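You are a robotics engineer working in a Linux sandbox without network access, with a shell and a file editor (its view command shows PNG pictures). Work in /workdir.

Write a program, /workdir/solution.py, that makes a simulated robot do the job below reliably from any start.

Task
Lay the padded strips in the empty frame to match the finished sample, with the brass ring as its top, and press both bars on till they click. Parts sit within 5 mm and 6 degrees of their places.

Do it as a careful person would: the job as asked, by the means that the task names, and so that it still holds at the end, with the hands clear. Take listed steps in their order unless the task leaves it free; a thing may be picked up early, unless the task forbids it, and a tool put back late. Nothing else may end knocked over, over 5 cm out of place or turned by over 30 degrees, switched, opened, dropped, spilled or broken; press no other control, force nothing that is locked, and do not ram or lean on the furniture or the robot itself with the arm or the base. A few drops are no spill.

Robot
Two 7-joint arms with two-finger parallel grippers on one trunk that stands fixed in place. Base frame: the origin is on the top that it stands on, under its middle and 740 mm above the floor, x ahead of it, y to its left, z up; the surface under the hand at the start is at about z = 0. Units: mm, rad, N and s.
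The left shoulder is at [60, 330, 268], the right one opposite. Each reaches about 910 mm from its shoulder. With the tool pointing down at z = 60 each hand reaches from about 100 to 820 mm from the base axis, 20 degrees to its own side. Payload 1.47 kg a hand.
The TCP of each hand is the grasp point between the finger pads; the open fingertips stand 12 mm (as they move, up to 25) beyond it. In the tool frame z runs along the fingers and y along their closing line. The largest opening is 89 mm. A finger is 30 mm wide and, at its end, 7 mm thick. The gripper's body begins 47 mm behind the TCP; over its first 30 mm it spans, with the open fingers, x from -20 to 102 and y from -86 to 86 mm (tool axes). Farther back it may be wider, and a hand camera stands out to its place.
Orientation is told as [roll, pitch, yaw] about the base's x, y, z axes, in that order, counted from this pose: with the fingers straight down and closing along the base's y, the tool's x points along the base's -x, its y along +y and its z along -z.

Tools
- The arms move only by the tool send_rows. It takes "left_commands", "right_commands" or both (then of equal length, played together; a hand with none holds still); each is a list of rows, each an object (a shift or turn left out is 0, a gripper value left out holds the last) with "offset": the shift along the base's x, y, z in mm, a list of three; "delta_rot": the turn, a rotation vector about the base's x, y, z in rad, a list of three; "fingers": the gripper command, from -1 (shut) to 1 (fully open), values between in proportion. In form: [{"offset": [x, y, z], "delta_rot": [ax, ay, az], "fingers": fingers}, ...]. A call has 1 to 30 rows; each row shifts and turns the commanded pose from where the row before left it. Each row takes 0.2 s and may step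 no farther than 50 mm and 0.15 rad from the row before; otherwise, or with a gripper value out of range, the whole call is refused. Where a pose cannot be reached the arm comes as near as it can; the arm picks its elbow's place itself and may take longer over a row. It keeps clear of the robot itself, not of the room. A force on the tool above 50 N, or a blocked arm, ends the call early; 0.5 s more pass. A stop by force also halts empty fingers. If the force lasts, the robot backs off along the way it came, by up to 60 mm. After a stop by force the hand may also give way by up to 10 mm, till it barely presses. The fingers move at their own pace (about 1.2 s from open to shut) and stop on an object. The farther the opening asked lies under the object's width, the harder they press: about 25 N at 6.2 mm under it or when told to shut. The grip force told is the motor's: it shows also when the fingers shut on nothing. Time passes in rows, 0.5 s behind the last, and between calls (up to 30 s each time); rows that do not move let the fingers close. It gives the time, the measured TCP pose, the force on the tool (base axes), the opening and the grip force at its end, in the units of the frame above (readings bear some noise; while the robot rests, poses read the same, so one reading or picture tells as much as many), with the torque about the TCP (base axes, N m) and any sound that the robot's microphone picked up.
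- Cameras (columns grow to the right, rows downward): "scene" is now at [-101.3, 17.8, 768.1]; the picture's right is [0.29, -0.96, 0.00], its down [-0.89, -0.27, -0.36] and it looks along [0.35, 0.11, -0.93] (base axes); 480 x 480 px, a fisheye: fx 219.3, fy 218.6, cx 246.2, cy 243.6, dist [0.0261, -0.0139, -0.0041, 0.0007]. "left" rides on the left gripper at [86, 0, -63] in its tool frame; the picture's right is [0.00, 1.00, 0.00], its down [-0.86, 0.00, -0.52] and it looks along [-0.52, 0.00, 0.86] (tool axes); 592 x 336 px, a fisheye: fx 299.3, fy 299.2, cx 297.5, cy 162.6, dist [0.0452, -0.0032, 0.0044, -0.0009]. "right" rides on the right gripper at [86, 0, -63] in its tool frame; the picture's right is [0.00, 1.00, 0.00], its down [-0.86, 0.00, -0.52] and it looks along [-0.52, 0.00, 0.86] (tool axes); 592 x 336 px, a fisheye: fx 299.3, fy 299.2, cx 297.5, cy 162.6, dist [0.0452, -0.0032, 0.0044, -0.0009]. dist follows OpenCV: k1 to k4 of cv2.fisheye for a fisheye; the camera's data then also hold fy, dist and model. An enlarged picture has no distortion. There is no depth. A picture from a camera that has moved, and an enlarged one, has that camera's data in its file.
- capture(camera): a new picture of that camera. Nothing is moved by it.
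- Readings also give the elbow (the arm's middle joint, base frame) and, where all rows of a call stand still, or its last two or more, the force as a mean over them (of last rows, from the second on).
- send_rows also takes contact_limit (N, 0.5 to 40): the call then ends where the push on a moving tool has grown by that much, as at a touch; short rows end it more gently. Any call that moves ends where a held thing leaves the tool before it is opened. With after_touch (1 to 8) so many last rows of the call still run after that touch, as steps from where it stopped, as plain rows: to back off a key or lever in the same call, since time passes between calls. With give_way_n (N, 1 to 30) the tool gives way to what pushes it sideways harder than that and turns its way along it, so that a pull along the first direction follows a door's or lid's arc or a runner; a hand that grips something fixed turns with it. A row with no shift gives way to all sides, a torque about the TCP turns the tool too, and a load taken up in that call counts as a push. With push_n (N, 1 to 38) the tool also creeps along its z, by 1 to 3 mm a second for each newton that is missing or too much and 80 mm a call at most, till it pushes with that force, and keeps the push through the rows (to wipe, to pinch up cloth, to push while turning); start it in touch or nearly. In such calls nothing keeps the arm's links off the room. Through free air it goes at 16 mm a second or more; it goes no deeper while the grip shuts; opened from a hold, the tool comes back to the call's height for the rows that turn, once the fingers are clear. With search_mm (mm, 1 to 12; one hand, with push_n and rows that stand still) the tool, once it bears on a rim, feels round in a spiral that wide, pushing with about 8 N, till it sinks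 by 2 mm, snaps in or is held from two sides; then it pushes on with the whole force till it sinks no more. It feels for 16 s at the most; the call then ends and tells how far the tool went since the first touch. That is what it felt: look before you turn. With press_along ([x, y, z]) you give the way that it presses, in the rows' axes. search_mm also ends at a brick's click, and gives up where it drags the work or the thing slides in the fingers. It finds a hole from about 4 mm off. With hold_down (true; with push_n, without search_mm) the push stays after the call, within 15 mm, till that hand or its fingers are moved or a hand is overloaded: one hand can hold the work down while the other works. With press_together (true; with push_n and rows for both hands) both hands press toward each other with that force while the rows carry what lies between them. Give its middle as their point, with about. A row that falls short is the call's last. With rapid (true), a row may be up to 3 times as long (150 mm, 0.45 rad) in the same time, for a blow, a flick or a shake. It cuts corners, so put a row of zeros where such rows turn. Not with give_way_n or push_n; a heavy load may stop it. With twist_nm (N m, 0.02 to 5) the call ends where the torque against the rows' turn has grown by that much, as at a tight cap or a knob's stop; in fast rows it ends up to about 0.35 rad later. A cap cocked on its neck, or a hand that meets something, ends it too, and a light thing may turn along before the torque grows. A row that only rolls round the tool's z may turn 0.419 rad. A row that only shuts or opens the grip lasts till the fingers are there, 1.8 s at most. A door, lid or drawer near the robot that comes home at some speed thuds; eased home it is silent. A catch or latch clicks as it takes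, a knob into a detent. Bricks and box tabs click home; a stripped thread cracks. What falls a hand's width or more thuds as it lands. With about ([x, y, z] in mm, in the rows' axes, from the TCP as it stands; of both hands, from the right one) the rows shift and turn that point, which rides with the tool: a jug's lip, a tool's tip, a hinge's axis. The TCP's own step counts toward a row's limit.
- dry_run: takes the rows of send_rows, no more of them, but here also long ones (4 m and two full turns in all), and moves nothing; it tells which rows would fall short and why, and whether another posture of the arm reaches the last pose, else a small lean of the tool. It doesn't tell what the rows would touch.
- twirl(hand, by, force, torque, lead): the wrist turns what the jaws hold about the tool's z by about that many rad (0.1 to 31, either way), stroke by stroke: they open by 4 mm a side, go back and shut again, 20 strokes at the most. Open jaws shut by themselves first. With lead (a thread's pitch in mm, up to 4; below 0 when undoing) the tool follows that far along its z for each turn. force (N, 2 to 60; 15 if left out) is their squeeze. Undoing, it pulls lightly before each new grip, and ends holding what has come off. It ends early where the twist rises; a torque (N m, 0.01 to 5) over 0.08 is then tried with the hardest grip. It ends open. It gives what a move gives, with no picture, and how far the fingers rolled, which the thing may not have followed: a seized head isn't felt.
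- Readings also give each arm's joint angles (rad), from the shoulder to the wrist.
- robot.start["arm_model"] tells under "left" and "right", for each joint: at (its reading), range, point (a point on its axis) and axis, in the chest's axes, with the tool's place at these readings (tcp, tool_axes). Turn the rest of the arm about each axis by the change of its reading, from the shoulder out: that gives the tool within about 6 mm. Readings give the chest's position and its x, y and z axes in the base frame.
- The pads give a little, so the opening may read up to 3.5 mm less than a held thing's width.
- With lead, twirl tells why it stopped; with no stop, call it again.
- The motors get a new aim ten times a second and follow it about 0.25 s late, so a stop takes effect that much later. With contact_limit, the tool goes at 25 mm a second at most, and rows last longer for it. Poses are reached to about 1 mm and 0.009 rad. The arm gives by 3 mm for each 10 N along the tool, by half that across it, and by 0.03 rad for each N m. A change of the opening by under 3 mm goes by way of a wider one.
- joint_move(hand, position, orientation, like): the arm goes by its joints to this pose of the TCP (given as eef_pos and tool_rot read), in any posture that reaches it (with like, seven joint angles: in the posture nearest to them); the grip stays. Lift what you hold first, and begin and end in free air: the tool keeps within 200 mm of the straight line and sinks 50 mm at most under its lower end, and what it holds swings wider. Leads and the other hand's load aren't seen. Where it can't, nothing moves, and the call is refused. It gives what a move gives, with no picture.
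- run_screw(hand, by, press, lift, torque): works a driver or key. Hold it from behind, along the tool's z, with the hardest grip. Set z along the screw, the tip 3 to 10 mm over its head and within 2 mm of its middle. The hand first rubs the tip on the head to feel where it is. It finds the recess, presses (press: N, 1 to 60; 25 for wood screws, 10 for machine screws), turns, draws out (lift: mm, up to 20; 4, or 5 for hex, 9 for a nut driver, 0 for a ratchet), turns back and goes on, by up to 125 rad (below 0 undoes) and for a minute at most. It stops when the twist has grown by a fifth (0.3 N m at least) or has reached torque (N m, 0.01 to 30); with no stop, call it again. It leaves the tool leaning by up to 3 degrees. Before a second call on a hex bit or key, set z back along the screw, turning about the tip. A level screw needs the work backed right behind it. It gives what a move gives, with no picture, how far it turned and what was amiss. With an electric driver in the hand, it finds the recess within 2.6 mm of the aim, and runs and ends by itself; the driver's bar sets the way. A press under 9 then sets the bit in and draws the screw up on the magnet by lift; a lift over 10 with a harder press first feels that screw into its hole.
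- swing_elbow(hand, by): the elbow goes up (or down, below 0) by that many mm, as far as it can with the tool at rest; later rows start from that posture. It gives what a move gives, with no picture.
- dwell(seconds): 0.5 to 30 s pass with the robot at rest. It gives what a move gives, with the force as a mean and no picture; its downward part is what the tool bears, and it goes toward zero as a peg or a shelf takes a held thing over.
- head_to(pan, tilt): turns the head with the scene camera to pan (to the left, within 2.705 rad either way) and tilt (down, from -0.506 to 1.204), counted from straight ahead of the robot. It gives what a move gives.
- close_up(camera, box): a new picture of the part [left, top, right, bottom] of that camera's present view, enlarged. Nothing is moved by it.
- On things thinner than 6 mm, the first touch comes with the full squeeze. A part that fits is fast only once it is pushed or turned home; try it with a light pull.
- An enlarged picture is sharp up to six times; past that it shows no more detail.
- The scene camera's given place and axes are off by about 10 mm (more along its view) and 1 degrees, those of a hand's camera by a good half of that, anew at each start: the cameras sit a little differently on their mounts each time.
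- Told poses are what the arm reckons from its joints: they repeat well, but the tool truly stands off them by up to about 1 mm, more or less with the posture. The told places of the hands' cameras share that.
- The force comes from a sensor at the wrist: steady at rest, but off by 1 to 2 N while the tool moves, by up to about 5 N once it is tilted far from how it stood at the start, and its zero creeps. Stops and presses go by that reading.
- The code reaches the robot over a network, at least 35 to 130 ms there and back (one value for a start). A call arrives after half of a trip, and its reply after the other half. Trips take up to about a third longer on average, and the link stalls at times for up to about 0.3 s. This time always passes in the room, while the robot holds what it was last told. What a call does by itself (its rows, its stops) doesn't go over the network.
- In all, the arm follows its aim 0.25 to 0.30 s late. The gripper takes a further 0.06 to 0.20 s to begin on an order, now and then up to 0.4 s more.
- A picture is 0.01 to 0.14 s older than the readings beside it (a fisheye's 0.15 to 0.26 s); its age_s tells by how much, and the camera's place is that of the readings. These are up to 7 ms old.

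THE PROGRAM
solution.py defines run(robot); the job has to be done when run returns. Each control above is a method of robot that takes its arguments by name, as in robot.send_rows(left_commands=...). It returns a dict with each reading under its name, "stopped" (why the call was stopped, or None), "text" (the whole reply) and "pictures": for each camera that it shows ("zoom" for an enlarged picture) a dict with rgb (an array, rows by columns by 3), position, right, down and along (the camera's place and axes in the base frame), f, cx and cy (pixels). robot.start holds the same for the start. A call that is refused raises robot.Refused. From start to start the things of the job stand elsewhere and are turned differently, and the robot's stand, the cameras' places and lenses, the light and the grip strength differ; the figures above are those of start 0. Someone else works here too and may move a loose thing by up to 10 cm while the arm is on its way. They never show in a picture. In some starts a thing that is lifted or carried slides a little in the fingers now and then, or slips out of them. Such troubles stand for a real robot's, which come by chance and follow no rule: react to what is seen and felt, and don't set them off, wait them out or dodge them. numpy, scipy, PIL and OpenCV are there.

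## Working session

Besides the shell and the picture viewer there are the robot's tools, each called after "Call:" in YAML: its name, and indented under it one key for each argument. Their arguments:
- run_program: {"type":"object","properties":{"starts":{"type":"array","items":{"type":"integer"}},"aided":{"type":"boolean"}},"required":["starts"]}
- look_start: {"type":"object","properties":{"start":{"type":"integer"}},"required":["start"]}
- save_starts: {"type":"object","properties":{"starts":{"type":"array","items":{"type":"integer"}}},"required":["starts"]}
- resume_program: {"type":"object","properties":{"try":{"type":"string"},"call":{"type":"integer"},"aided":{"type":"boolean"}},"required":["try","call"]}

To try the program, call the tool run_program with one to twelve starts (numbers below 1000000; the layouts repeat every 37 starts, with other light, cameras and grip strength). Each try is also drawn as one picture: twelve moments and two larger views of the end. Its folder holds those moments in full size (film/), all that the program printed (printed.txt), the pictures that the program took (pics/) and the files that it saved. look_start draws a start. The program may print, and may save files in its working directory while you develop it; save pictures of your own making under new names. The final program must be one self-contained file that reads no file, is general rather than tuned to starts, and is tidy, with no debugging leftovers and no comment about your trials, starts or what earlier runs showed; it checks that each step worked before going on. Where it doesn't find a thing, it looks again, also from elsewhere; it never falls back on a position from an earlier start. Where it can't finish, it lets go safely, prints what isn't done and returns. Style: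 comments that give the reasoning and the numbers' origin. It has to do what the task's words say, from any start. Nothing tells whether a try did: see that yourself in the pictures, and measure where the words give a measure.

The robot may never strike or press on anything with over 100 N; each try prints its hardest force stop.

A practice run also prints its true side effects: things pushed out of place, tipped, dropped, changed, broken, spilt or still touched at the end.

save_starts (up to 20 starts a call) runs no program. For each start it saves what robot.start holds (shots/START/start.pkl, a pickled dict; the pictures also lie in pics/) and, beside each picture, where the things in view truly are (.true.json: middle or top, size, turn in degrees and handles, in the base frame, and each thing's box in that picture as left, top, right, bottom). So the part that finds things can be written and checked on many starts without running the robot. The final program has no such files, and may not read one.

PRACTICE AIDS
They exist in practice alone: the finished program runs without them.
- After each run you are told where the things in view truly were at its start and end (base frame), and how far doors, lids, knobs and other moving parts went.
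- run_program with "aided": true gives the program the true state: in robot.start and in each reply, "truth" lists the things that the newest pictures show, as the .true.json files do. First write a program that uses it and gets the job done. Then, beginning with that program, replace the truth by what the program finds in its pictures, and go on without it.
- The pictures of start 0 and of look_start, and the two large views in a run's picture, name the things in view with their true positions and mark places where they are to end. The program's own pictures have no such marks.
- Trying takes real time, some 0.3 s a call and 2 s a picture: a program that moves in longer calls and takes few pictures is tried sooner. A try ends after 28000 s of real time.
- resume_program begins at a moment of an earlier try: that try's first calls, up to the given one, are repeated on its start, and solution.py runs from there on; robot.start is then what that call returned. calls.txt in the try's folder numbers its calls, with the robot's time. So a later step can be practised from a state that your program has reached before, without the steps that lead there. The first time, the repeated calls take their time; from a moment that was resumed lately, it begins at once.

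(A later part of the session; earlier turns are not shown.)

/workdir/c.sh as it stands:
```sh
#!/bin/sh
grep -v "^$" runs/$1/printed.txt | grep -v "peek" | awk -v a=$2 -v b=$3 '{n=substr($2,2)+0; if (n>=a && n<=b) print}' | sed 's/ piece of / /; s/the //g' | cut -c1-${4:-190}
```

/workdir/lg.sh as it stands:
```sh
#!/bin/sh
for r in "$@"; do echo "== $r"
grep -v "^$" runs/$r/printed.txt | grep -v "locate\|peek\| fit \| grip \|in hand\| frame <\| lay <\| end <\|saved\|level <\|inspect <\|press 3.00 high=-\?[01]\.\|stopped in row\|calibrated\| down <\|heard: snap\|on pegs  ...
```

Call:
run_program:
  starts: [38,40,41,45,47,48,50,51,53,54,57,60]
  aided: true

```text
start 38: the program ran to its end; ended at 862 s after 663 calls; force stops 0; side effects: none; picture: runs/028_start38/film.png
truly, at the start (base frame, mm): patchwork frame middle [366.0, 230.0, 11.0], turned -90.0 degrees; long padded strip middle [245.0, 552.0, 17.0], turned -90.0 degrees; short padded strip middle [425.0, 422.0, 17.0], turned -163.0 degrees; short padded strip middle [293.0, 582.0, 17.0], turned -90.0 degrees; short padded strip middle [281.0, 398.0, 17.0], turned -47.0 degrees; long padded strip middle [343.0, 587.0, 17.0], turned -93.0 degrees; short padded strip middle [389.0, 663.0, 17.0], turned -77.0 degrees; short padded strip middle [138.0, 459.0, 9.0], turned 76.0 degrees; long padded strip middle [429.0, 503.0, 17.0], turned -105.0 degrees; short padded strip middle [611.0, 482.0, 9.0], turned 109.0 degrees; padded square middle [199.0, 245.0, 9.0], turned 116.0 degrees; short padded strip middle [245.0, -18.0, 17.0], turned -90.0 degrees; long padded strip middle [337.0, -44.0, 17.0], turned -176.0 degrees; long padded strip middle [144.0, 107.0, 9.0], turned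 40.0 degrees; short padded strip middle [572.0, -21.0, 9.0], turned -174.0 degrees; long padded strip middle [113.0, -87.0, 9.0], turned 90.0 degrees
truly, at the end (base frame, mm): patchwork frame middle [366.0, 229.0, 11.0], turned -90.0 degrees; long padded strip middle [437.0, 229.0, 15.0], turned -90.0 degrees; short padded strip middle [350.0, 161.0, 15.0], turned -180.0 degrees; short padded strip middle [339.0, 273.0, 15.0], turned 180.0 degrees; long padded strip middle [264.0, 217.0, 15.0], turned 90.0 degrees; short padded strip middle [339.0, 253.0, 15.0], turned -179.0 degrees; short padded strip middle [339.0, 294.0, 15.0], turned 0.0 degrees; long padded strip middle [304.0, 217.0, 15.0], turned -90.0 degrees; short padded strip middle [350.0, 142.0, 15.0], turned 0.0 degrees; padded square middle [350.0, 228.0, 15.0], turned -179.0 degrees; short padded strip middle [339.0, 314.0, 15.0], turned 0.0 degrees; long padded strip middle [324.0, 217.0, 15.0], turned -89.0 degrees; long padded strip middle [415.0, 228.0, 15.0], turned 90.0 degrees; short padded strip middle [350.0, 181.0, 15.0], turned -179.0 degrees; long padded strip middle [284.0, 217.0, 15.0], turned 90.0 degrees; long padded strip middle [395.0, 228.0, 15.0], turned -89.0 degrees

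start 40: the program ran to its end; ended at 536 s after 358 calls; force stops 0; side effects: none; picture: runs/028_start40/film.png
truly, at the start (base frame, mm): patchwork frame middle [361.0, 259.0, 11.0], turned -94.0 degrees; long padded strip middle [142.0, 486.0, 9.0], turned 142.0 degrees; short padded strip middle [437.0, 701.0, 17.0], turned 110.0 degrees; short padded strip middle [208.0, 661.0, 16.0], turned -134.0 degrees; short padded strip middle [295.0, 477.0, 17.0], turned -87.0 degrees; long padded strip middle [337.0, 593.0, 17.0], turned -87.0 degrees; short padded strip middle [153.0, 234.0, 9.0], turned -37.0 degrees; short padded strip middle [383.0, 616.0, 17.0], turned -87.0 degrees; long padded strip middle [458.0, 446.0, 17.0], turned 23.0 degrees; short padded strip middle [433.0, 589.0, 17.0], turned -87.0 degrees; padded square middle [306.0, 712.0, 13.0], turned -12.0 degrees; short padded strip middle [199.0, -58.0, 15.0], turned 59.0 degrees; long padded strip middle [379.0, -161.0, 17.0], turned -81.0 degrees; long padded strip middle [293.0, -8.0, 17.0], turned -90.0 degrees; short padded strip middle [567.0, 21.0, 9.0], turned -134.0 degrees; long padded strip middle [211.0, -264.0, 9.0], turned -179.0 degrees
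truly, at the end (base frame, mm): patchwork frame middle [361.0, 259.0, 11.0], turned -94.0 degrees; long padded strip middle [142.0, 486.0, 9.0], turned 142.0 degrees; short padded strip middle [437.0, 701.0, 17.0], turned 110.0 degrees; short padded strip middle [295.0, 477.0, 17.0], turned -87.0 degrees; long padded strip middle [260.0, 256.0, 15.0], turned 86.0 degrees; short padded strip middle [153.0, 234.0, 9.0], turned -37.0 degrees; short padded strip middle [406.0, 572.0, 17.0], turned -86.0 degrees; long padded strip middle [458.0, 446.0, 17.0], turned 23.0 degrees; short padded strip middle [433.0, 589.0, 17.0], turned -87.0 degrees; padded square middle [306.0, 712.0, 13.0], turned -12.0 degrees; short padded strip middle [199.0, -58.0, 15.0], turned 59.0 degrees; long padded strip middle [379.0, -161.0, 17.0], turned -81.0 degrees; long padded strip middle [293.0, -8.0, 17.0], turned -90.0 degrees; short padded strip middle [567.0, 21.0, 9.0], turned -134.0 degrees; long padded strip middle [211.0, -264.0, 9.0], turned -179.0 degrees; long padded strip middle [429.0, -145.0, 17.0], turned -91.0 degrees

start 41: the program ran to its end; ended at 1138 s after 823 calls; force stops 0; side effects: none; picture: runs/028_start41/film.png
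truly, at the start (base frame, mm): patchwork frame middle [359.0, 237.0, 11.0], turned -92.0 degrees; long padded strip middle [245.0, 552.0, 17.0], turned -90.0 degrees; short padded strip middle [186.0, 610.0, 9.0], turned 127.0 degrees; short padded strip middle [193.0, 433.0, 9.0], turned -91.0 degrees; short padded strip middle [419.0, 574.0, 17.0], turned 66.0 degrees; long padded strip middle [341.0, 562.0, 17.0], turned -90.0 degrees; short padded strip middle [152.0, 247.0, 9.0], turned -172.0 degrees; short padded strip middle [655.0, 471.0, 9.0], turned 175.0 degrees; short padded strip middle [540.0, 564.0, 15.0], turned 19.0 degrees; padded square middle [290.0, 555.0, 17.0], turned -65.0 degrees; short padded strip middle [152.0, -163.0, 9.0], turned 99.0 degrees; long padded strip middle [239.0, -268.0, 9.0], turned -42.0 degrees; long padded strip middle [326.0, 53.0, 17.0], turned -4.0 degrees; short padded strip middle [141.0, 92.0, 9.0], turned 6.0 degrees; long padded strip middle [540.0, -42.0, 10.0], turned 102.0 degrees; long padded strip middle [348.0, -243.0, 13.0], turned -44.0 degrees
truly, at the end (base frame, mm): patchwork frame middle [358.0, 235.0, 11.0], turned -92.0 degrees; long padded strip middle [428.0, 233.0, 15.0], turned -92.0 degrees; short padded strip middle [340.0, 169.0, 15.0], turned 178.0 degrees; short padded strip middle [333.0, 282.0, 15.0], turned -1.0 degrees; long padded strip middle [256.0, 228.0, 15.0], turned -92.0 degrees; short padded strip middle [333.0, 261.0, 15.0], turned 179.0 degrees; short padded strip middle [334.0, 301.0, 15.0], turned -2.0 degrees; long padded strip middle [295.0, 227.0, 15.0], turned -92.0 degrees; short padded strip middle [339.0, 149.0, 15.0], turned -2.0 degrees; padded square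 middle [342.0, 234.0, 15.0], turned 179.0 degrees; short padded strip middle [335.0, 322.0, 15.0], turned 178.0 degrees; long padded strip middle [315.0, 225.0, 15.0], turned 88.0 degrees; long padded strip middle [408.0, 233.0, 15.0], turned 88.0 degrees; short padded strip middle [340.0, 188.0, 15.0], turned -2.0 degrees; long padded strip middle [276.0, 227.0, 15.0], turned 88.0 degrees; long padded strip middle [388.0, 234.0, 15.0], turned -92.0 degrees

start 45: the program ran to its end; ended at 1160 s after 781 calls; force stops 0; side effects: none; picture: runs/028_start45/film.png
truly, at the start (base frame, mm): patchwork frame middle [367.0, 137.0, 11.0], turned -89.0 degrees; long padded strip middle [241.0, 458.0, 17.0], turned -87.0 degrees; short padded strip middle [281.0, 267.0, 10.0], turned -9.0 degrees; short padded strip middle [288.0, 490.0, 17.0], turned -87.0 degrees; short padded strip middle [295.0, 356.0, 17.0], turned -87.0 degrees; long padded strip middle [433.0, 447.0, 17.0], turned -83.0 degrees; short padded strip middle [442.0, 576.0, 17.0], turned 7.0 degrees; long padded strip middle [176.0, 87.0, 9.0], turned -124.0 degrees; short padded strip middle [382.0, 415.0, 17.0], turned 96.0 degrees; padded square middle [153.0, 329.0, 9.0], turned -52.0 degrees; short padded strip middle [216.0, -81.0, 16.0], turned -98.0 degrees; long padded strip middle [481.0, 5.0, 10.0], turned 178.0 degrees; long padded strip middle [347.0, -230.0, 17.0], turned 146.0 degrees; short padded strip middle [404.0, -334.0, 10.0], turned -160.0 degrees; long padded strip middle [89.0, 3.0, 9.0], turned 103.0 degrees; long padded strip middle [291.0, -386.0, 9.0], turned 48.0 degrees
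truly, at the end (base frame, mm): patchwork frame middle [367.0, 137.0, 11.0], turned -89.0 degrees; long padded strip middle [241.0, 458.0, 17.0], turned -87.0 degrees; short padded strip middle [352.0, 70.0, 15.0], turned -179.0 degrees; short padded strip middle [295.0, 356.0, 17.0], turned -87.0 degrees; long padded strip middle [265.0, 126.0, 15.0], turned -89.0 degrees; short padded strip middle [96.0, 463.0, 9.0], turned 70.0 degrees; short padded strip middle [442.0, 576.0, 17.0], turned 7.0 degrees; long padded strip middle [306.0, 126.0, 15.0], turned 91.0 degrees; short padded strip middle [353.0, 50.0, 15.0], turned 1.0 degrees; padded square middle [153.0, 329.0, 9.0], turned -52.0 degrees; short padded strip middle [216.0, -81.0, 16.0], turned -98.0 degrees; long padded strip middle [326.0, 125.0, 15.0], turned 90.0 degrees; long padded strip middle [347.0, -230.0, 17.0], turned 146.0 degrees; short padded strip middle [353.0, 89.0, 15.0], turned -179.0 degrees; long padded strip middle [286.0, 125.0, 15.0], turned 90.0 degrees; long padded strip middle [291.0, -386.0, 9.0], turned 48.0 degrees

start 47: the program ran to its end; ended at 1231 s after 318 calls; force stops 0; side effects: none; picture: runs/028_start47/film.png
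truly, at the start (base frame, mm): patchwork frame middle [383.0, -165.0, 11.0], turned -88.0 degrees; long padded strip middle [299.0, 31.0, 17.0], turned -7.0 degrees; short padded strip middle [289.0, 211.0, 17.0], turned 86.0 degrees; short padded strip middle [274.0, 276.0, 9.0], turned 180.0 degrees; short padded strip middle [139.0, 47.0, 9.0], turned -75.0 degrees; long padded strip middle [341.0, 162.0, 17.0], turned -90.0 degrees; short padded strip middle [667.0, 6.0, 9.0], turned -43.0 degrees; short padded strip middle [389.0, 182.0, 17.0], turned -90.0 degrees; long padded strip middle [570.0, 191.0, 9.0], turned -13.0 degrees; short padded strip middle [437.0, 152.0, 17.0], turned -90.0 degrees; padded square middle [110.0, -81.0, 9.0], turned -128.0 degrees; short padded strip middle [217.0, -409.0, 16.0], turned 103.0 degrees; long padded strip middle [151.0, -583.0, 9.0], turned 138.0 degrees; long padded strip middle [207.0, -147.0, 9.0], turned 87.0 degrees; short padded strip middle [45.0, -452.0, 9.0], turned -48.0 degrees; long padded strip middle [459.0, -339.0, 17.0], turned 152.0 degrees
truly, at the end (base frame, mm): patchwork frame middle [382.0, -168.0, 11.0], turned -87.0 degrees; long padded strip middle [299.0, 31.0, 17.0], turned -7.0 degrees; short padded strip middle [289.0, 211.0, 17.0], turned 86.0 degrees; short padded strip middle [371.0, -236.0, 15.0], turned -177.0 degrees; short padded strip middle [139.0, 47.0, 9.0], turned -75.0 degrees; long padded strip middle [281.0, -183.0, 15.0], turned -87.0 degrees; short padded strip middle [667.0, 6.0, 9.0], turned -43.0 degrees; short padded strip middle [389.0, 182.0, 17.0], turned -90.0 degrees; long padded strip middle [570.0, 191.0, 9.0], turned -13.0 degrees; short padded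 strip middle [370.0, -255.0, 15.0], turned -177.0 degrees; padded square middle [110.0, -81.0, 9.0], turned -128.0 degrees; short padded strip middle [217.0, -409.0, 16.0], turned 103.0 degrees; long padded strip middle [151.0, -583.0, 9.0], turned 138.0 degrees; long padded strip middle [207.0, -147.0, 9.0], turned 87.0 degrees; long padded strip middle [301.0, -182.0, 15.0], turned 93.0 degrees; long padded strip middle [328.0, -592.0, 17.0], turned -171.0 degrees

start 48: the program ran to its end; ended at 809 s after 627 calls; force stops 0; side effects: none; picture: runs/028_start48/film.png
truly, at the start (base frame, mm): patchwork frame middle [367.0, 130.0, 11.0], turned -90.0 degrees; long padded strip middle [247.0, 540.0, 17.0], turned 116.0 degrees; short padded strip middle [244.0, 356.0, 17.0], turned 55.0 degrees; short padded strip middle [142.0, 408.0, 9.0], turned 14.0 degrees; short padded strip middle [300.0, 301.0, 17.0], turned 87.0 degrees; long padded strip middle [341.0, 462.0, 17.0], turned -90.0 degrees; short padded strip middle [180.0, 56.0, 9.0], turned 113.0 degrees; short padded strip middle [389.0, 482.0, 17.0], turned -90.0 degrees; long padded strip middle [427.0, 329.0, 17.0], turned 153.0 degrees; short padded strip middle [599.0, 414.0, 9.0], turned 134.0 degrees; padded square middle [201.0, 229.0, 9.0], turned 114.0 degrees; short padded strip middle [181.0, -188.0, 14.0], turned 149.0 degrees; long padded strip middle [240.0, -342.0, 10.0], turned 34.0 degrees; long padded strip middle [563.0, -44.0, 14.0], turned 157.0 degrees; short padded strip middle [293.0, -160.0, 17.0], turned -75.0 degrees; long padded strip middle [386.0, -103.0, 17.0], turned -89.0 degrees
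truly, at the end (base frame, mm): patchwork frame middle [376.0, 100.0, 11.0], turned -90.0 degrees; long padded strip middle [247.0, 540.0, 17.0], turned 116.0 degrees; short padded strip middle [244.0, 356.0, 17.0], turned 55.0 degrees; short padded strip middle [363.0, 33.0, 15.0], turned 0.0 degrees; short padded strip middle [300.0, 301.0, 17.0], turned 87.0 degrees; long padded strip middle [275.0, 89.0, 15.0], turned -90.0 degrees; short padded strip middle [180.0, 56.0, 9.0], turned 113.0 degrees; short padded strip middle [389.0, 482.0, 17.0], turned -90.0 degrees; long padded strip middle [315.0, 88.0, 15.0], turned 91.0 degrees; short padded strip middle [364.0, 13.0, 15.0], turned 0.0 degrees; padded square middle [201.0, 229.0, 9.0], turned 114.0 degrees; short padded strip middle [181.0, -189.0, 14.0], turned 149.0 degrees; long padded strip middle [201.0, -128.0, 14.0], turned 15.0 degrees; long padded strip middle [564.0, -44.0, 14.0], turned 157.0 degrees; short padded strip middle [363.0, 53.0, 15.0], turned 1.0 degrees; long padded strip middle [295.0, 89.0, 15.0], turned -89.0 degrees

start 50: the program ran to its end; ended at 993 s after 720 calls; force stops 0; side effects: none; picture: runs/028_start50/film.png
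truly, at the start (base frame, mm): patchwork frame middle [353.0, -275.0, 11.0], turned -89.0 degrees; long padded strip middle [237.0, 95.0, 17.0], turned -101.0 degrees; short padded strip middle [177.0, 57.0, 9.0], turned 72.0 degrees; short padded strip middle [293.0, 82.0, 17.0], turned -90.0 degrees; short padded strip middle [293.0, -52.0, 17.0], turned -90.0 degrees; long padded strip middle [335.0, -36.0, 17.0], turned 86.0 degrees; short padded strip middle [139.0, -194.0, 9.0], turned -109.0 degrees; short padded strip middle [389.0, 82.0, 17.0], turned -90.0 degrees; long padded strip middle [389.0, -62.0, 17.0], turned -90.0 degrees; short padded strip middle [561.0, 5.0, 9.0], turned 88.0 degrees; padded square middle [439.0, 154.0, 17.0], turned 59.0 degrees; short padded strip middle [270.0, -603.0, 17.0], turned 0.0 degrees; long padded strip middle [274.0, -718.0, 15.0], turned 123.0 degrees; long padded strip middle [393.0, -589.0, 17.0], turned 93.0 degrees; short padded strip middle [146.0, -464.0, 9.0], turned -159.0 degrees; long padded strip middle [117.0, -587.0, 9.0], turned 78.0 degrees
truly, at the end (base frame, mm): patchwork frame middle [352.0, -276.0, 11.0], turned -90.0 degrees; long padded strip middle [424.0, -275.0, 15.0], turned -90.0 degrees; short padded strip middle [338.0, -343.0, 15.0], turned 180.0 degrees; short padded strip middle [327.0, -231.0, 15.0], turned 0.0 degrees; long padded strip middle [250.0, -286.0, 15.0], turned 90.0 degrees; short padded strip middle [327.0, -251.0, 15.0], turned -180.0 degrees; short padded strip middle [327.0, -211.0, 15.0], turned 0.0 degrees; long padded strip middle [291.0, -287.0, 15.0], turned -90.0 degrees; short padded strip middle [338.0, -362.0, 15.0], turned 0.0 degrees; padded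 square middle [336.0, -278.0, 15.0], turned 0.0 degrees; short padded strip middle [326.0, -190.0, 15.0], turned 0.0 degrees; long padded strip middle [311.0, -287.0, 15.0], turned -90.0 degrees; long padded strip middle [403.0, -277.0, 15.0], turned 90.0 degrees; short padded strip middle [338.0, -323.0, 15.0], turned 180.0 degrees; long padded strip middle [272.0, -287.0, 15.0], turned -90.0 degrees; long padded strip middle [383.0, -277.0, 15.0], turned -90.0 degrees

start 51: the program ran to its end; ended at 983 s after 719 calls; force stops 0; side effects: none; picture: runs/028_start51/film.png
truly, at the start (base frame, mm): patchwork frame middle [366.0, 230.0, 11.0], turned -90.0 degrees; long padded strip middle [195.0, 547.0, 15.0], turned 136.0 degrees; short padded strip middle [192.0, 345.0, 9.0], turned -98.0 degrees; short padded strip middle [293.0, 582.0, 17.0], turned -90.0 degrees; short padded strip middle [241.0, 437.0, 17.0], turned 6.0 degrees; long padded strip middle [341.0, 562.0, 17.0], turned -90.0 degrees; short padded strip middle [255.0, 361.0, 10.0], turned -179.0 degrees; short padded strip middle [389.0, 582.0, 17.0], turned -90.0 degrees; long padded strip middle [402.0, 407.0, 17.0], turned -90.0 degrees; short padded strip middle [437.0, 552.0, 17.0], turned -90.0 degrees; padded square middle [349.0, 436.0, 17.0], turned 175.0 degrees; short padded strip middle [272.0, -49.0, 17.0], turned -83.0 degrees; long padded strip middle [355.0, -12.0, 17.0], turned 102.0 degrees; long padded strip middle [174.0, 141.0, 9.0], turned -83.0 degrees; short padded strip middle [162.0, -70.0, 9.0], turned -160.0 degrees; long padded strip middle [118.0, -187.0, 9.0], turned -3.0 degrees
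truly, at the end (base frame, mm): patchwork frame middle [367.0, 230.0, 11.0], turned -90.0 degrees; long padded strip middle [437.0, 230.0, 15.0], turned 90.0 degrees; short padded strip middle [351.0, 203.0, 15.0], turned -180.0 degrees; short padded strip middle [351.0, 163.0, 15.0], turned 180.0 degrees; short padded strip middle [340.0, 275.0, 15.0], turned 0.0 degrees; long padded strip middle [265.0, 219.0, 15.0], turned 90.0 degrees; short padded strip middle [341.0, 255.0, 15.0], turned 0.0 degrees; short padded strip middle [341.0, 295.0, 15.0], turned 0.0 degrees; long padded strip middle [305.0, 219.0, 15.0], turned -90.0 degrees; short padded strip middle [351.0, 143.0, 15.0], turned -180.0 degrees; padded square middle [351.0, 229.0, 15.0], turned 90.0 degrees; short padded strip middle [341.0, 317.0, 15.0], turned 0.0 degrees; long padded strip middle [325.0, 219.0, 15.0], turned 90.0 degrees; long padded strip middle [417.0, 230.0, 15.0], turned -90.0 degrees; short padded strip middle [351.0, 183.0, 15.0], turned -180.0 degrees; long padded strip middle [284.0, 219.0, 15.0], turned 90.0 degrees

start 53: the program ran to its end; ended at 626 s after 445 calls; force stops 0; side effects: none; picture: runs/028_start53/film.png
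truly, at the start (base frame, mm): patchwork frame middle [366.0, 80.0, 11.0], turned -90.0 degrees; long padded strip middle [169.0, 385.0, 9.0], turned 86.0 degrees; short padded strip middle [202.0, 38.0, 9.0], turned -113.0 degrees; short padded strip middle [302.0, 436.0, 17.0], turned -103.0 degrees; short padded strip middle [303.0, 309.0, 17.0], turned -110.0 degrees; long padded strip middle [371.0, 440.0, 17.0], turned -89.0 degrees; short padded strip middle [581.0, 215.0, 9.0], turned -174.0 degrees; short padded strip middle [419.0, 461.0, 17.0], turned -89.0 degrees; long padded strip middle [423.0, 317.0, 17.0], turned -89.0 degrees; short padded strip middle [468.0, 432.0, 17.0], turned -89.0 degrees; padded square middle [194.0, 231.0, 9.0], turned -172.0 degrees; short padded strip middle [402.0, -163.0, 17.0], turned 103.0 degrees; long padded strip middle [378.0, -321.0, 17.0], turned 119.0 degrees; long padded strip middle [154.0, -414.0, 9.0], turned 12.0 degrees; short padded strip middle [300.0, -388.0, 13.0], turned 73.0 degrees; long padded strip middle [212.0, -121.0, 16.0], turned -131.0 degrees
truly, at the end (base frame, mm): patchwork frame middle [409.0, 114.0, 11.0], turned -90.0 degrees; long padded strip middle [169.0, 385.0, 9.0], turned 86.0 degrees; short padded strip middle [202.0, 38.0, 9.0], turned -113.0 degrees; short padded strip middle [302.0, 436.0, 17.0], turned -103.0 degrees; short padded strip middle [303.0, 309.0, 17.0], turned -110.0 degrees; long padded strip middle [443.0, -451.0, 9.0], turned -22.0 degrees; short padded strip middle [419.0, 461.0, 17.0], turned -89.0 degrees; long padded strip middle [423.0, 317.0, 17.0], turned -89.0 degrees; short padded strip middle [307.0, 95.0, 15.0], turned -90.0 degrees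; padded square middle [194.0, 231.0, 9.0], turned -172.0 degrees; short padded strip middle [402.0, -163.0, 17.0], turned 103.0 degrees; long padded strip middle [378.0, -321.0, 17.0], turned 119.0 degrees; long padded strip middle [154.0, -414.0, 9.0], turned 12.0 degrees; short padded strip middle [300.0, -388.0, 13.0], turned 73.0 degrees; long padded strip middle [212.0, -121.0, 16.0], turned -131.0 degrees; long padded strip middle [125.0, -228.0, 9.0], turned -7.0 degrees

start 54: the program ran to its end; ended at 1052 s after 756 calls; force stops 0; side effects: none; picture: runs/028_start54/film.png
truly, at the start (base frame, mm): patchwork frame middle [367.0, -170.0, 11.0], turned -90.0 degrees; long padded strip middle [247.0, 206.0, 17.0], turned 92.0 degrees; short padded strip middle [433.0, 124.0, 17.0], turned 164.0 degrees; short padded strip middle [161.0, 145.0, 9.0], turned 172.0 degrees; short padded strip middle [139.0, -74.0, 9.0], turned 65.0 degrees; long padded strip middle [323.0, 242.0, 17.0], turned 91.0 degrees; short padded strip middle [142.0, 95.0, 9.0], turned 13.0 degrees; short padded strip middle [389.0, 182.0, 17.0], turned -90.0 degrees; long padded strip middle [437.0, -45.0, 10.0], turned -178.0 degrees; short padded strip middle [597.0, 95.0, 9.0], turned -121.0 degrees; padded square middle [436.0, 188.0, 17.0], turned -8.0 degrees; short padded strip middle [245.0, -418.0, 17.0], turned -90.0 degrees; long padded strip middle [186.0, -232.0, 9.0], turned 179.0 degrees; long padded strip middle [237.0, -661.0, 9.0], turned 22.0 degrees; short padded strip middle [293.0, -552.0, 17.0], turned -90.0 degrees; long padded strip middle [617.0, -369.0, 9.0], turned 113.0 degrees
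truly, at the end (base frame, mm): patchwork frame middle [366.0, -171.0, 11.0], turned -90.0 degrees; long padded strip middle [247.0, 206.0, 17.0], turned 92.0 degrees; short padded strip middle [350.0, -198.0, 15.0], turned -180.0 degrees; short padded strip middle [351.0, -237.0, 15.0], turned -180.0 degrees; short padded strip middle [340.0, -125.0, 15.0], turned 0.0 degrees; long padded strip middle [265.0, -180.0, 15.0], turned 90.0 degrees; short padded strip middle [340.0, -145.0, 15.0], turned 0.0 degrees; short padded strip middle [624.0, -470.0, 9.0], turned 157.0 degrees; long padded strip middle [305.0, -181.0, 15.0], turned 90.0 degrees; short padded strip middle [353.0, -257.0, 15.0], turned -180.0 degrees; padded square middle [350.0, -172.0, 15.0], turned -89.0 degrees; short padded strip middle [245.0, -418.0, 17.0], turned -90.0 degrees; long padded strip middle [324.0, -181.0, 15.0], turned -90.0 degrees; long padded strip middle [143.0, -99.0, 9.0], turned -113.0 degrees; short padded strip middle [351.0, -217.0, 15.0], turned 0.0 degrees; long padded strip middle [285.0, -181.0, 15.0], turned 90.0 degrees

start 57: the program ran to its end; ended at 1039 s after 762 calls; force stops 0; side effects: none; picture: runs/028_start57/film.png
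truly, at the start (base frame, mm): patchwork frame middle [395.0, 30.0, 11.0], turned 2.0 degrees; long padded strip middle [219.0, 115.0, 9.0], turned 98.0 degrees; short padded strip middle [101.0, 125.0, 9.0], turned 59.0 degrees; short padded strip middle [293.0, 382.0, 17.0], turned -90.0 degrees; short padded strip middle [429.0, 239.0, 17.0], turned -62.0 degrees; long padded strip middle [341.0, 362.0, 17.0], turned -90.0 degrees; short padded strip middle [432.0, 388.0, 17.0], turned -71.0 degrees; short padded strip middle [389.0, 382.0, 17.0], turned -90.0 degrees; long padded strip middle [208.0, 387.0, 15.0], turned 143.0 degrees; short padded strip middle [581.0, 293.0, 9.0], turned 92.0 degrees; padded square middle [207.0, 292.0, 13.0], turned -114.0 degrees; short padded strip middle [186.0, -177.0, 14.0], turned -133.0 degrees; long padded strip middle [406.0, -291.0, 17.0], turned -30.0 degrees; long padded strip middle [293.0, -208.0, 17.0], turned -90.0 degrees; short padded strip middle [388.0, -373.0, 17.0], turned -163.0 degrees; long padded strip middle [341.0, -188.0, 17.0], turned -90.0 degrees
truly, at the end (base frame, mm): patchwork frame middle [395.0, 29.0, 11.0], turned 2.0 degrees; long padded strip middle [393.0, 99.0, 15.0], turned -178.0 degrees; short padded strip middle [463.0, 15.0, 15.0], turned -88.0 degrees; short padded strip middle [351.0, 1.0, 15.0], turned -88.0 degrees; long padded strip middle [410.0, -73.0, 15.0], turned -178.0 degrees; short padded strip middle [371.0, 2.0, 15.0], turned -88.0 degrees; short padded strip middle [331.0, 1.0, 15.0], turned -88.0 degrees; long padded strip middle [408.0, -33.0, 15.0], turned 2.0 degrees; short padded strip middle [483.0, 16.0, 15.0], turned 92.0 degrees; short padded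 strip middle [311.0, 0.0, 15.0], turned -87.0 degrees; long padded strip middle [407.0, -14.0, 15.0], turned 2.0 degrees; long padded strip middle [394.0, 79.0, 15.0], turned -178.0 degrees; short padded strip middle [443.0, 14.0, 15.0], turned -88.0 degrees; long padded strip middle [409.0, -53.0, 15.0], turned 2.0 degrees; long padded strip middle [395.0, 59.0, 15.0], turned -178.0 degrees; long padded strip middle [395.0, 39.0, 15.0], turned 3.0 degrees

start 60: the program ran to its end; ended at 1067 s after 811 calls; force stops 0; side effects: none; picture: runs/028_start60/film.png
truly, at the start (base frame, mm): patchwork frame middle [369.0, 244.0, 11.0], turned -94.0 degrees; long padded strip middle [245.0, 569.0, 17.0], turned -90.0 degrees; short padded strip middle [152.0, 309.0, 9.0], turned -174.0 degrees; short padded strip middle [192.0, 651.0, 9.0], turned 81.0 degrees; short padded strip middle [105.0, 234.0, 9.0], turned 7.0 degrees; long padded strip middle [306.0, 685.0, 17.0], turned -90.0 degrees; short padded strip middle [160.0, 109.0, 9.0], turned 30.0 degrees; short padded strip middle [140.0, 488.0, 9.0], turned 124.0 degrees; long padded strip middle [370.0, 477.0, 17.0], turned -108.0 degrees; short padded strip middle [522.0, 568.0, 14.0], turned -99.0 degrees; padded square middle [437.0, 673.0, 17.0], turned 88.0 degrees; short padded strip middle [104.0, -83.0, 9.0], turned 89.0 degrees; long padded strip middle [285.0, -269.0, 9.0], turned 160.0 degrees; long padded strip middle [387.0, -75.0, 17.0], turned 92.0 degrees; short padded strip middle [539.0, -115.0, 10.0], turned 70.0 degrees; long padded strip middle [306.0, 34.0, 17.0], turned -55.0 degrees
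truly, at the end (base frame, mm): patchwork frame middle [368.0, 239.0, 11.0], turned -92.0 degrees; long padded strip middle [339.0, 332.0, 22.0], turned -4.0 degrees; short padded strip middle [351.0, 214.0, 15.0], turned 178.0 degrees; short padded strip middle [349.0, 173.0, 15.0], turned -2.0 degrees; short padded strip middle [344.0, 286.0, 15.0], turned -2.0 degrees; long padded strip middle [266.0, 233.0, 15.0], turned -92.0 degrees; short padded strip middle [343.0, 266.0, 15.0], turned -3.0 degrees; short padded strip middle [346.0, 306.0, 15.0], turned -3.0 degrees; long padded strip middle [306.0, 232.0, 15.0], turned -93.0 degrees; short padded strip middle [348.0, 154.0, 15.0], turned 178.0 degrees; padded square middle [352.0, 240.0, 15.0], turned 87.0 degrees; short padded strip middle [104.0, -83.0, 9.0], turned 89.0 degrees; long padded strip middle [325.0, 231.0, 15.0], turned -92.0 degrees; long padded strip middle [419.0, 236.0, 15.0], turned 88.0 degrees; short padded strip middle [349.0, 193.0, 15.0], turned 178.0 degrees; long padded strip middle [285.0, 233.0, 15.0], turned -93.0 degrees
```

```bash
cd /workdir; for s in 38 40 41 45 47 48 50 51 53 54 57 60; do echo -n "$s: "; grep END runs/028_start$s/printed.txt | cut -c1-100; done; N=45 W=170 ./lg.sh 028_start40
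```

```text
38:  862 #663 END real=1352.32
40:  536 #358 END the white piece of 152 mm the pink piece of 132 mm the pink piece of 112 mm the cream 
41: 1138 #823 END real=1746.07
45: 1160 #781 END the red piece of 32 mm the green piece of 52 mm the green piece of 72 mm the orange pi
47: 1231 #318 END the cream piece of 92 mm the cream piece of 72 mm the yellow piece of 52 mm the yellow
48:  809 #627 END the yellow piece of 52 mm the yellow piece of 32 mm the red piece of 32 mm the green p
50:  993 #720 END real=1565.12
51:  983 #719 END real=1502.12
53:  626 #445 END the white piece of 152 mm the pink piece of 132 mm the pink piece of 112 mm the cream 
54: 1052 #756 END the blue piece of 132 mm the blue piece of 152 mm the teal piece of 172 mm the teal pi
57: 1039 #762 END real=1642.06
60: 1067 #811 END the teal piece of 172 mm the teal piece of 192 mm a bar a bar real=1603.38
== 028_start40
 170 #124 TROUBLE fingers didn't get down beside white 152 mm
 536 #358 END white 152 mm pink piece of 132 mm pink piece of 112 mm cream piece of 92 mm cream piece of 72 mm yellow piece of 52 mm yellow piece of 32 mm red piece of 32
```

```bash
cd /workdir && ./c.sh 028_start40 95 145 200; sed -n 118,140p runs/028_start40/calls.txt | tr '\n' ';'
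```

```text
 130 #95 grip right <162.6 136.0 37.7|0.002 -0.002 -1.173> want=[162.8 135.9 37.4] width=19.60 direct=True
 137 #102 in hand <-18.1 0.0 28.7|0.000 0.000 3.142> <-18.0 -1.2 29.3|0.000 0.006 3.138> sure=0.78
 137 #102 frame <345.2 259.8 0.0|0.000 0.000 -1.632>
 137 #102 lay <261.1 272.8 44.4|-0.000 0.006 -1.636> rise=1.20 tight=False aside=3.50
 145 #108 end <261.3 273.2 45.2|-0.002 0.005 -1.636> want=[260.7 272.4 45.6] force=[-0.1 0.3 -0.4] turn=[0.001 -0.002 0]
 151 #112 press 3.00 high=0.20 force=[0 -0.1 0.5]
 152 #113 saved 0 real=255.81
 163 #119 locate white 152 mm <432.2 587.9 15.8|-0.034 0.009 1.630> length=152.31 o=0.95 e=[1 1] f=1.00
 166 #122 fit white 152 mm <433.4 588.5 17.0|0.000 0.000 1.625> o=0.93 e=[1 1] f=1.00 truth=[433.0, 589.0, 17.0],-87.0,0
 170 #124 TROUBLE fingers didn't get down beside white 152 mm
 178 #128 locate white 152 mm <435.6 591.7 14.3|0.023 -0.042 1.651> length=150.73 o=0.89 e=[1 1] f=0.99
 182 #131 fit white 152 mm <433.4 591.3 17.0|-0.000 0.001 1.626> o=0.80 e=[1 1] f=0.98 truth=[433.0, 589.0, 17.0],-87.0,0
 186 #133 TROUBLE fingers didn't get down beside white 152 mm
 192 #137 locate white 152 mm <435.5 591.5 14.7|0.023 -0.043 1.652> length=150.44 o=0.90 e=[1 1] f=0.97
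 195 #140 fit white 152 mm <433.7 591.7 17.0|-0.000 0.002 1.626> o=0.83 e=[1 1] f=0.98 truth=[433.0, 589.0, 17.0],-87.0,0
 200 #142 TROUBLE fingers didn't get down beside white 152 mm
118 162.9 s dwell;119 163.0 s capture;120 164.8 s send_rows;121 165.8 s dwell;122 165.9 s capture;123 167.1 s send_rows;124 170.3 s send_rows;125 172.9 s send_rows;126 177.4 s joint_move;127 178.4 s dwell;128 178.5 s capture;129 180.5 s send_rows;130 181.5 s dwell;131 181.6 s capture;132 182.8 s send_rows;133 186.0 s send_rows;134 188.5 s send_rows;135 190.6 s joint_move;136 191.7 s dwell;137 191.8 s capture;138 194.3 s send_rows;139 195.4 s dwell;140 195.5 s capture;
```

```bash
cd /workdir && N=30 W=170 ./lg.sh 028_start45 028_start47 028_start48 028_start53 028_start54 028_start60
```

```text
== 028_start45
 140 #104 TROUBLE fingers shut to 0.0 mm on white 152 mm
 231 #171 TROUBLE views of pink 132 mm don't agree
 302 #226 TROUBLE no hand can get at cream 92 mm
 302 #226 drag right <171.8 93.8 37.1|0.000 0.000 0.000> way=[-30 52 0] cost=-25.00
 326 #236 TROUBLE no hand can get at cream 92 mm
 396 #292 TROUBLE no hand can get at cream 72 mm
 396 #292 drag right <583.9 -314.3 36.5|0.000 0.000 0.393> way=[60 0 0] cost=-25.00
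 415 #299 TROUBLE no hand can get at cream 72 mm
 483 #348 refused <319.1 -51.4 125.5|-0.003 -0.002 -0.105> <140.3 214.9 89.1|1.000 0.000 0.000> q=[7.4 -1.4 0.8 25.1 0.1 7.7 -22.2] to=[13 5.4 0 25 -2.9 -9 -15.4]
 484 #350 refused <284.0 -22.8 125.3|-0.002 0.000 -0.143> <140.3 214.9 89.1|1.000 0.000 0.000> q=[9.1 -1.4 0.3 25.2 0 7.7 -20.6] to=[13 5.4 0 25 -2.9 -9 -15.4]
 557 #400 refused <173.3 32.8 124.9|-0.002 -0.004 -1.794> <140.6 214.2 89.5|1.000 0.000 0.000> q=[12 -1.4 0.7 25.1 0.2 7.7 -0.9] to=[13 5.4 0 25 -2.9 -9 -15.4]
 558 #402 refused <171.7 33.0 124.6|-0.002 -0.001 -1.415> <140.6 214.2 89.5|1.000 0.000 0.000> q=[12.2 -1.4 0.5 25.2 0.1 7.7 -4.6] to=[13 5.4 0 25 -2.9 -9 -15.4]
 611 #440     send_rows ["right hand out of reach, approached as far as arm can: row 4 (row 4: arm would meet robot's body; short by 9.0 mm and 0.035 rad)"]
 612 #440 TROUBLE right arm fell short: None
 625 #451     send_rows ["right hand out of reach, approached as far as arm can: row 3 (row 3: arm would meet robot's body; short by 4.0 mm and 0.0 rad)"]
 627 #451 TROUBLE fingers didn't get down beside red 32 mm
 641 #462     send_rows ["right hand out of reach, approached as far as arm can: row 7 (row 7: arm would meet robot's body; short by 4.0 mm and 0.0 rad)"]
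 643 #462 TROUBLE fingers didn't get down beside red 32 mm
 664 #475     send_rows ["right hand out of reach, approached as far as arm can: row 4 (row 4: arm would meet robot's body; short by 4.0 mm and 0.0 rad)"]
 666 #475 TROUBLE fingers didn't get down beside red 32 mm
 686 #486 refused <388.2 123.1 358.2|0.004 -0.002 -1.744> <167.1 337.8 82.7|0.012 -0.204 -2.478> q=[9.2 3.1 0.3 12.7 -0.1 15.6 -4.5] to=[13.7 11.6 0 6.3 1.2 15.1 6.9]
 689 #488 refused <306.3 261.5 125.7|-0.002 0.002 -2.082> <167.1 337.8 82.7|0.012 -0.204 -2.478> q=[11.9 6.8 -0.2 13.7 0.1 10.9 1.1] to=[13.7 11.6 0 6.3 1.2 15.1 6.9]
 690 #490 refused <243.8 313.8 124.8|-0.002 0.000 -2.250> <167.1 337.8 82.7|0.012 -0.204 -2.478> q=[13.1 8.1 -0.2 11.6 0.2 11.7 3.9] to=[13.7 11.6 0 6.3 1.2 15.1 6.9]
 690 #490 TROUBLE joint_move was refused: it found no way there; nothing moved
 710 #502     send_rows ["left hand out of reach, approached as far as arm can: row 6 (row 6: arm would meet robot's body; short by 4.0 mm and 0.0 rad)"]
 712 #502 TROUBLE fingers didn't get down beside red 32 mm
 724 #510 refused <262.2 337.7 140.5|0.000 0.000 2.250> <168.4 315.2 82.3|0.034 -0.240 2.227> q=[12.6 9.6 0.3 8.4 -0.2 13.3 21.8] to=[13.5 6.9 0 15.2 2.8 8.2 20.8]
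 726 #512 refused <208.6 338.0 125.3|0.002 -0.002 2.368> <168.4 315.2 82.3|0.034 -0.240 2.227> q=[13.5 8.8 -0 10.3 0.1 12.3 21.2] to=[13.5 6.9 0 15.2 2.8 8.2 20.8]
 732 #515 refused <142.2 41.0 210.2|0.000 0.000 2.375> <168.4 315.2 82.3|0.034 -0.240 2.227> q=[13.2 -2.8 0.3 23.8 0.1 10.4 21.1] to=[13.5 6.9 0 15.2 2.8 8.2 20.8]
 732 #515 TROUBLE joint_move was refused: it found no way there; nothing moved
== 028_start47
 250 #180 TROUBLE cream 92 mm is nowhere to be seen
1231 #318 END cream 92 mm cream piece of 72 mm yellow piece of 52 mm yellow piece of 32 mm red piece of 32 mm green piece of 52 mm green piece of 72 mm orange piece of 92
== 028_start48
 220 #172 TROUBLE left arm fell short: None
 230 #178 TROUBLE pink 112 mm met something above table
 364 #284 refused <171.1 -32.4 209.4|0.002 0.003 -2.811> <190.9 -96.6 89.1|1.000 0.000 -2.749> q=[11.9 -2.8 0.8 23.9 0.2 10.3 15.9] to=[13.8 4.5 0 28.4 1.9 -11.5 16]
 366 #286 refused <171.3 -33.1 359.6|0.000 -0.002 -2.827> <190.9 -96.6 89.1|1.000 0.000 -2.749> q=[12.7 -3.3 0 20 0 14.8 15.9] to=[13.8 4.5 0 28.4 1.9 -11.5 16]
 402 #313 refused <170.8 -33.5 210.4|0.003 0.001 -2.809> <190.1 -97.4 88.8|1.000 -0.000 -2.749> q=[12.3 -2.8 0.4 23.9 0.1 10.4 16] to=[13.8 4.5 0 28.4 1.9 -11.5 16]
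 403 #315 refused <170.7 -33.5 360.6|0.000 0.002 -2.817> <190.1 -97.4 88.8|1.000 -0.000 -2.749> q=[12.8 -3.3 -0 19.9 -0 14.8 16] to=[13.8 4.5 0 28.4 1.9 -11.5 16]
 439 #341 refused <171.3 -32.7 209.8|-0.004 -0.002 -2.814> <190.7 -97.7 88.5|1.000 0.000 -2.749> q=[12.6 -2.8 0.1 23.8 0 10.4 16] to=[13.8 4.6 0 28.4 1.9 -11.5 16]
 440 #343 refused <171.6 -33.0 359.4|-0.002 -0.002 -2.814> <190.7 -97.7 88.5|1.000 0.000 -2.749> q=[12.2 -3.3 0.4 19.9 0.1 14.8 15.9] to=[13.8 4.6 0 28.4 1.9 -11.5 16]
 476 #370 TROUBLE fingers shut to 0.0 mm on yellow 52 mm
 542 #421 refused <171.4 -32.9 210.4|0.002 0.002 -2.814> <190.6 -97.1 88.9|1.000 0.000 -2.749> q=[12.3 -2.8 0.4 23.9 0.1 10.4 15.9] to=[13.8 4.5 0 28.4 1.9 -11.5 16]
 543 #423 refused <171.6 -33.4 360.2|0.002 0.003 -2.820> <190.6 -97.1 88.9|1.000 0.000 -2.749> q=[12.8 -3.3 -0 19.9 -0 14.8 16] to=[13.8 4.5 0 28.4 1.9 -11.5 16]
 579 #451 refused <171.5 -33.5 209.3|-0.000 0.002 -2.812> <190.4 -97.0 89.0|1.000 0.000 -2.749> q=[12.4 -2.8 0.3 23.8 0.1 10.4 16] to=[13.8 4.5 0 28.4 1.9 -11.5 16]
 580 #453 refused <171.7 -34.2 361.0|0.002 -0.004 -2.819> <190.4 -97.0 89.0|1.000 0.000 -2.749> q=[12.6 -3.2 0.1 19.9 0.1 14.8 15.9] to=[13.8 4.5 0 28.4 1.9 -11.5 16]
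 615 #480 TROUBLE fingers shut to 0.0 mm on yellow 52 mm
 638 #498 refused <170.4 -33.2 210.2|-0.004 0.003 -2.812> <190.0 -97.4 88.8|1.000 0.000 -2.749> q=[12.3 -2.8 0.4 23.8 0.1 10.4 16] to=[13.8 4.5 0 28.4 1.9 -11.5 16]
 640 #500 refused <170.7 -33.3 359.8|0.000 0.004 -2.821> <190.0 -97.4 88.8|1.000 0.000 -2.749> q=[12.8 -3.3 -0 20 -0 14.8 16] to=[13.8 4.5 0 28.4 1.9 -11.5 16]
 675 #528 refused <171.0 -33.0 210.4|-0.002 0.000 -2.815> <190.6 -97.2 88.8|1.000 0.000 -2.749> q=[12.5 -2.8 0.2 23.8 0.1 10.4 16] to=[13.8 4.5 0 28.4 1.9 -11.5 16]
 677 #530 refused <171.1 -33.4 359.8|-0.002 0.000 -2.815> <190.6 -97.2 88.8|1.000 0.000 -2.749> q=[12.7 -3.3 0 19.9 0 14.8 16] to=[13.8 4.5 0 28.4 1.9 -11.5 16]
 712 #557 refused <171.4 -33.2 209.1|-0.002 -0.002 -2.812> <190.1 -97.1 89.0|1.000 0.000 -2.749> q=[12.2 -2.8 0.5 23.8 0.2 10.4 15.9] to=[13.8 4.5 0 28.4 1.9 -11.5 16]
 713 #559 refused <170.7 -33.5 359.5|-0.003 0.000 -2.820> <190.1 -97.1 89.0|1.000 0.000 -2.749> q=[12.7 -3.2 0 19.9 0 14.8 16] to=[13.8 4.5 0 28.4 1.9 -11.5 16]
 750 #586 refused <171.3 -33.9 210.2|0.000 -0.002 -2.810> <190.8 -96.9 89.0|1.000 0.000 -2.749> q=[12.3 -2.8 0.4 23.8 0.1 10.4 15.9] to=[13.8 4.5 0 28.4 1.9 -11.5 16]
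 753 #588 refused <170.5 -34.2 359.4|0.002 -0.002 -2.819> <190.8 -96.9 89.0|1.000 0.000 -2.749> q=[12.9 -3.3 -0.1 20 -0 14.7 16] to=[13.8 4.5 0 28.4 1.9 -11.5 16]
 789 #614 refused <171.0 -32.9 210.5|-0.005 0.002 -2.810> <190.5 -96.8 89.1|1.000 0.000 -2.749> q=[12.3 -2.8 0.4 23.8 0.1 10.4 16] to=[13.8 4.5 0 28.4 1.9 -11.5 16]
 790 #616 refused <170.5 -33.0 360.3|0.000 0.002 -2.819> <190.5 -96.8 89.1|1.000 0.000 -2.749> q=[12.8 -3.3 0 19.9 -0 14.8 16] to=[13.8 4.5 0 28.4 1.9 -11.5 16]
 809 #627 END yellow 52 mm yellow piece of 32 mm red piece of 32 mm green piece of 52 mm green piece of 72 mm orange piece of 92 mm orange piece of 112 mm blue piece of 1
== 028_start53
 105 #76 TROUBLE fingers shut to 0.0 mm on white 172 mm
 177 #131 TROUBLE fingers shut to 0.0 mm on white 152 mm
 183 #135 TROUBLE no hand can get at white 152 mm
 183 #135 drag left <370.1 221.0 30.8|0.000 0.000 0.000> way=[-60 0 0] cost=-25.00
 201 #142 TROUBLE no hand can get at white 152 mm
 223 #160 TROUBLE what was taken for white 152 mm has another length
 233 #167 TROUBLE views of white 152 mm don't agree
 271 #195 TROUBLE fingers didn't get down beside white 152 mm
 317 #227 TROUBLE fingers shut to 0.0 mm on white 152 mm
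 354 #254 lower <391.3 32.0 51.0|0.000 0.001 0.007> met=6.93
 354 #254 TROUBLE white 152 mm met something 6.9 mm too high
 367 #264 lower <396.4 37.0 59.5|-0.002 0.004 0.004> met=15.43
 367 #264 TROUBLE white 152 mm met something 15.4 mm too high
 439 #312 TROUBLE fingers shut to 18.5 mm on white 152 mm
 518 #366 lower <419.0 43.9 68.6|0.002 -0.002 -3.123> met=24.44
 518 #366 TROUBLE white 152 mm met something 24.4 mm too high
 554 #392 TROUBLE fingers shut to 0.0 mm on white 152 mm
 626 #445 END white 152 mm pink piece of 132 mm pink piece of 112 mm cream piece of 92 mm cream piece of 72 mm yellow piece of 52 mm yellow piece of 32 mm red piece of 32
== 028_start54
 236 #179 TROUBLE fingers didn't get down beside cream 92 mm
 281 #208 TROUBLE views of cream 92 mm don't agree
 676 #496 TROUBLE fingers didn't get down beside blue 132 mm
 721 #524 TROUBLE fingers shut to 5.5 mm on blue 132 mm
 801 #577 TROUBLE views of blue 132 mm don't agree
 878 #633 lower <361.0 -100.7 61.5|0.000 0.002 -3.140> met=17.82
 878 #633 TROUBLE blue 132 mm met something 17.8 mm too high
 888 #640 lower <366.5 -95.7 61.2|-0.002 0.004 -3.140> met=17.30
 888 #640 TROUBLE blue 132 mm met something 17.3 mm too high
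 911 #656 TROUBLE views of blue 132 mm don't agree
 944 #681 lower <355.2 -88.5 63.1|-0.002 0.005 -3.138> met=18.17
 944 #681 TROUBLE blue 132 mm met something 18.2 mm too high
 957 #691 lower <343.5 -100.1 62.9|0.003 0.007 -3.141> met=17.68
 957 #691 TROUBLE blue 132 mm met something 17.7 mm too high
 980 #707 TROUBLE views of blue 132 mm don't agree
1019 #734 TROUBLE fingers shut to 18.4 mm on blue 132 mm
1044 #753 TROUBLE fingers shut to 0.0 mm on blue 132 mm
1052 #756 END blue 132 mm blue piece of 152 mm teal piece of 172 mm teal piece of 192 mm a bar a bar real=1664.22
== 028_start60
 311 #234 TROUBLE fingers shut to 18.0 mm on cream 72 mm
 430 #321 refused <259.1 -124.5 1100.2|-0.697 -0.789 -1.477> <374.1 93.5 360.0|-0.000 0.000 -2.972> q=[7.3 -0.9 0.6 5.9 0.3 5 5.6] to=[9.3 1.8 0 14.4 0 15.2 7.6]
 440 #331     send_rows ["right hand out of reach, approached as far as arm can: row 7 (row 7: arm would meet robot's body; short by 4.0 mm and 0.0 rad)"]
 442 #331 TROUBLE fingers didn't get down beside yellow 32 mm
 450 #337 refused <171.7 32.9 125.0|0.003 -0.002 1.646> <157.4 267.4 71.2|0.016 -0.619 1.655> q=[12.6 -1.4 0.1 25.2 0.1 7.6 27.6] to=[14.9 4.9 0 20.3 14 1.2 16.1]
 452 #339 refused <144.4 116.6 124.7|0.000 0.005 2.054> <157.4 267.4 71.2|0.016 -0.619 1.655> q=[13.1 0.9 0.8 22.5 -0.2 8 24.8] to=[14.9 4.9 0 20.3 14 1.2 16.1]
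 453 #341 refused <129.9 43.0 125.4|-0.003 0.002 2.044> <157.4 267.4 71.2|0.016 -0.619 1.655> q=[12.9 -1.4 0.9 25.2 0.1 7.6 24.7] to=[14.9 4.9 0 20.3 14 1.2 16.1]
 453 #341 TROUBLE joint_move was refused: it found no way there; nothing moved
 481 #355 refused <366.7 121.9 360.3|-0.002 0.000 -1.649> <158.7 269.1 70.6|-0.000 0.600 -1.411> q=[9.2 2.6 0.7 13.3 -0.2 15.5 -5.1] to=[14.7 4.9 0 20.3 12.8 1.6 -14.9]
 482 #357 refused <274.5 232.7 125.4|-0.002 0.000 -1.182> <158.7 269.1 70.6|-0.000 0.600 -1.411> q=[11.9 5.4 0.3 16 -0.2 10 -7.4] to=[14.7 4.9 0 20.3 12.8 1.6 -14.9]
 484 #359 refused <148.8 39.0 125.3|0.000 -0.002 -0.872> <158.7 269.1 70.6|-0.000 0.600 -1.411> q=[13.1 -1.4 0.3 25.2 0 7.7 -9.4] to=[14.7 4.9 0 20.3 12.8 1.6 -14.9]
 484 #359 TROUBLE joint_move was refused: it found no way there; nothing moved
 513 #376     send_rows ["left hand out of reach, approached as far as arm can: row 1 (row 1: arm would meet robot's body; short by 5.0 mm and 0.0 rad)"]
 514 #376 TROUBLE left arm fell short: None
 515 #378     send_rows ["left hand out of reach, approached as far as arm can: row 1 (row 1: arm would meet robot's body; short by 15.0 mm and 0.0 rad)"]
 901 #661 lower <372.2 332.7 58.0|0.000 -0.005 3.074> met=5.56
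 901 #661 TROUBLE teal 172 mm met something 5.6 mm too high
 917 #673 lower <368.3 329.0 56.4|-0.004 0.082 3.066> met=0.29
 926 #681 press 3.00 high=7.10
 928 #682 press 12.00 high=7.10
 929 #683 TROUBLE teal 172 mm doesn't lie flat in its place: its top is off by 7.1 mm
 936 #689 TROUBLE views of teal 172 mm don't agree
1067 #811 END teal 172 mm teal piece of 192 mm a bar a bar real=1603.38
```

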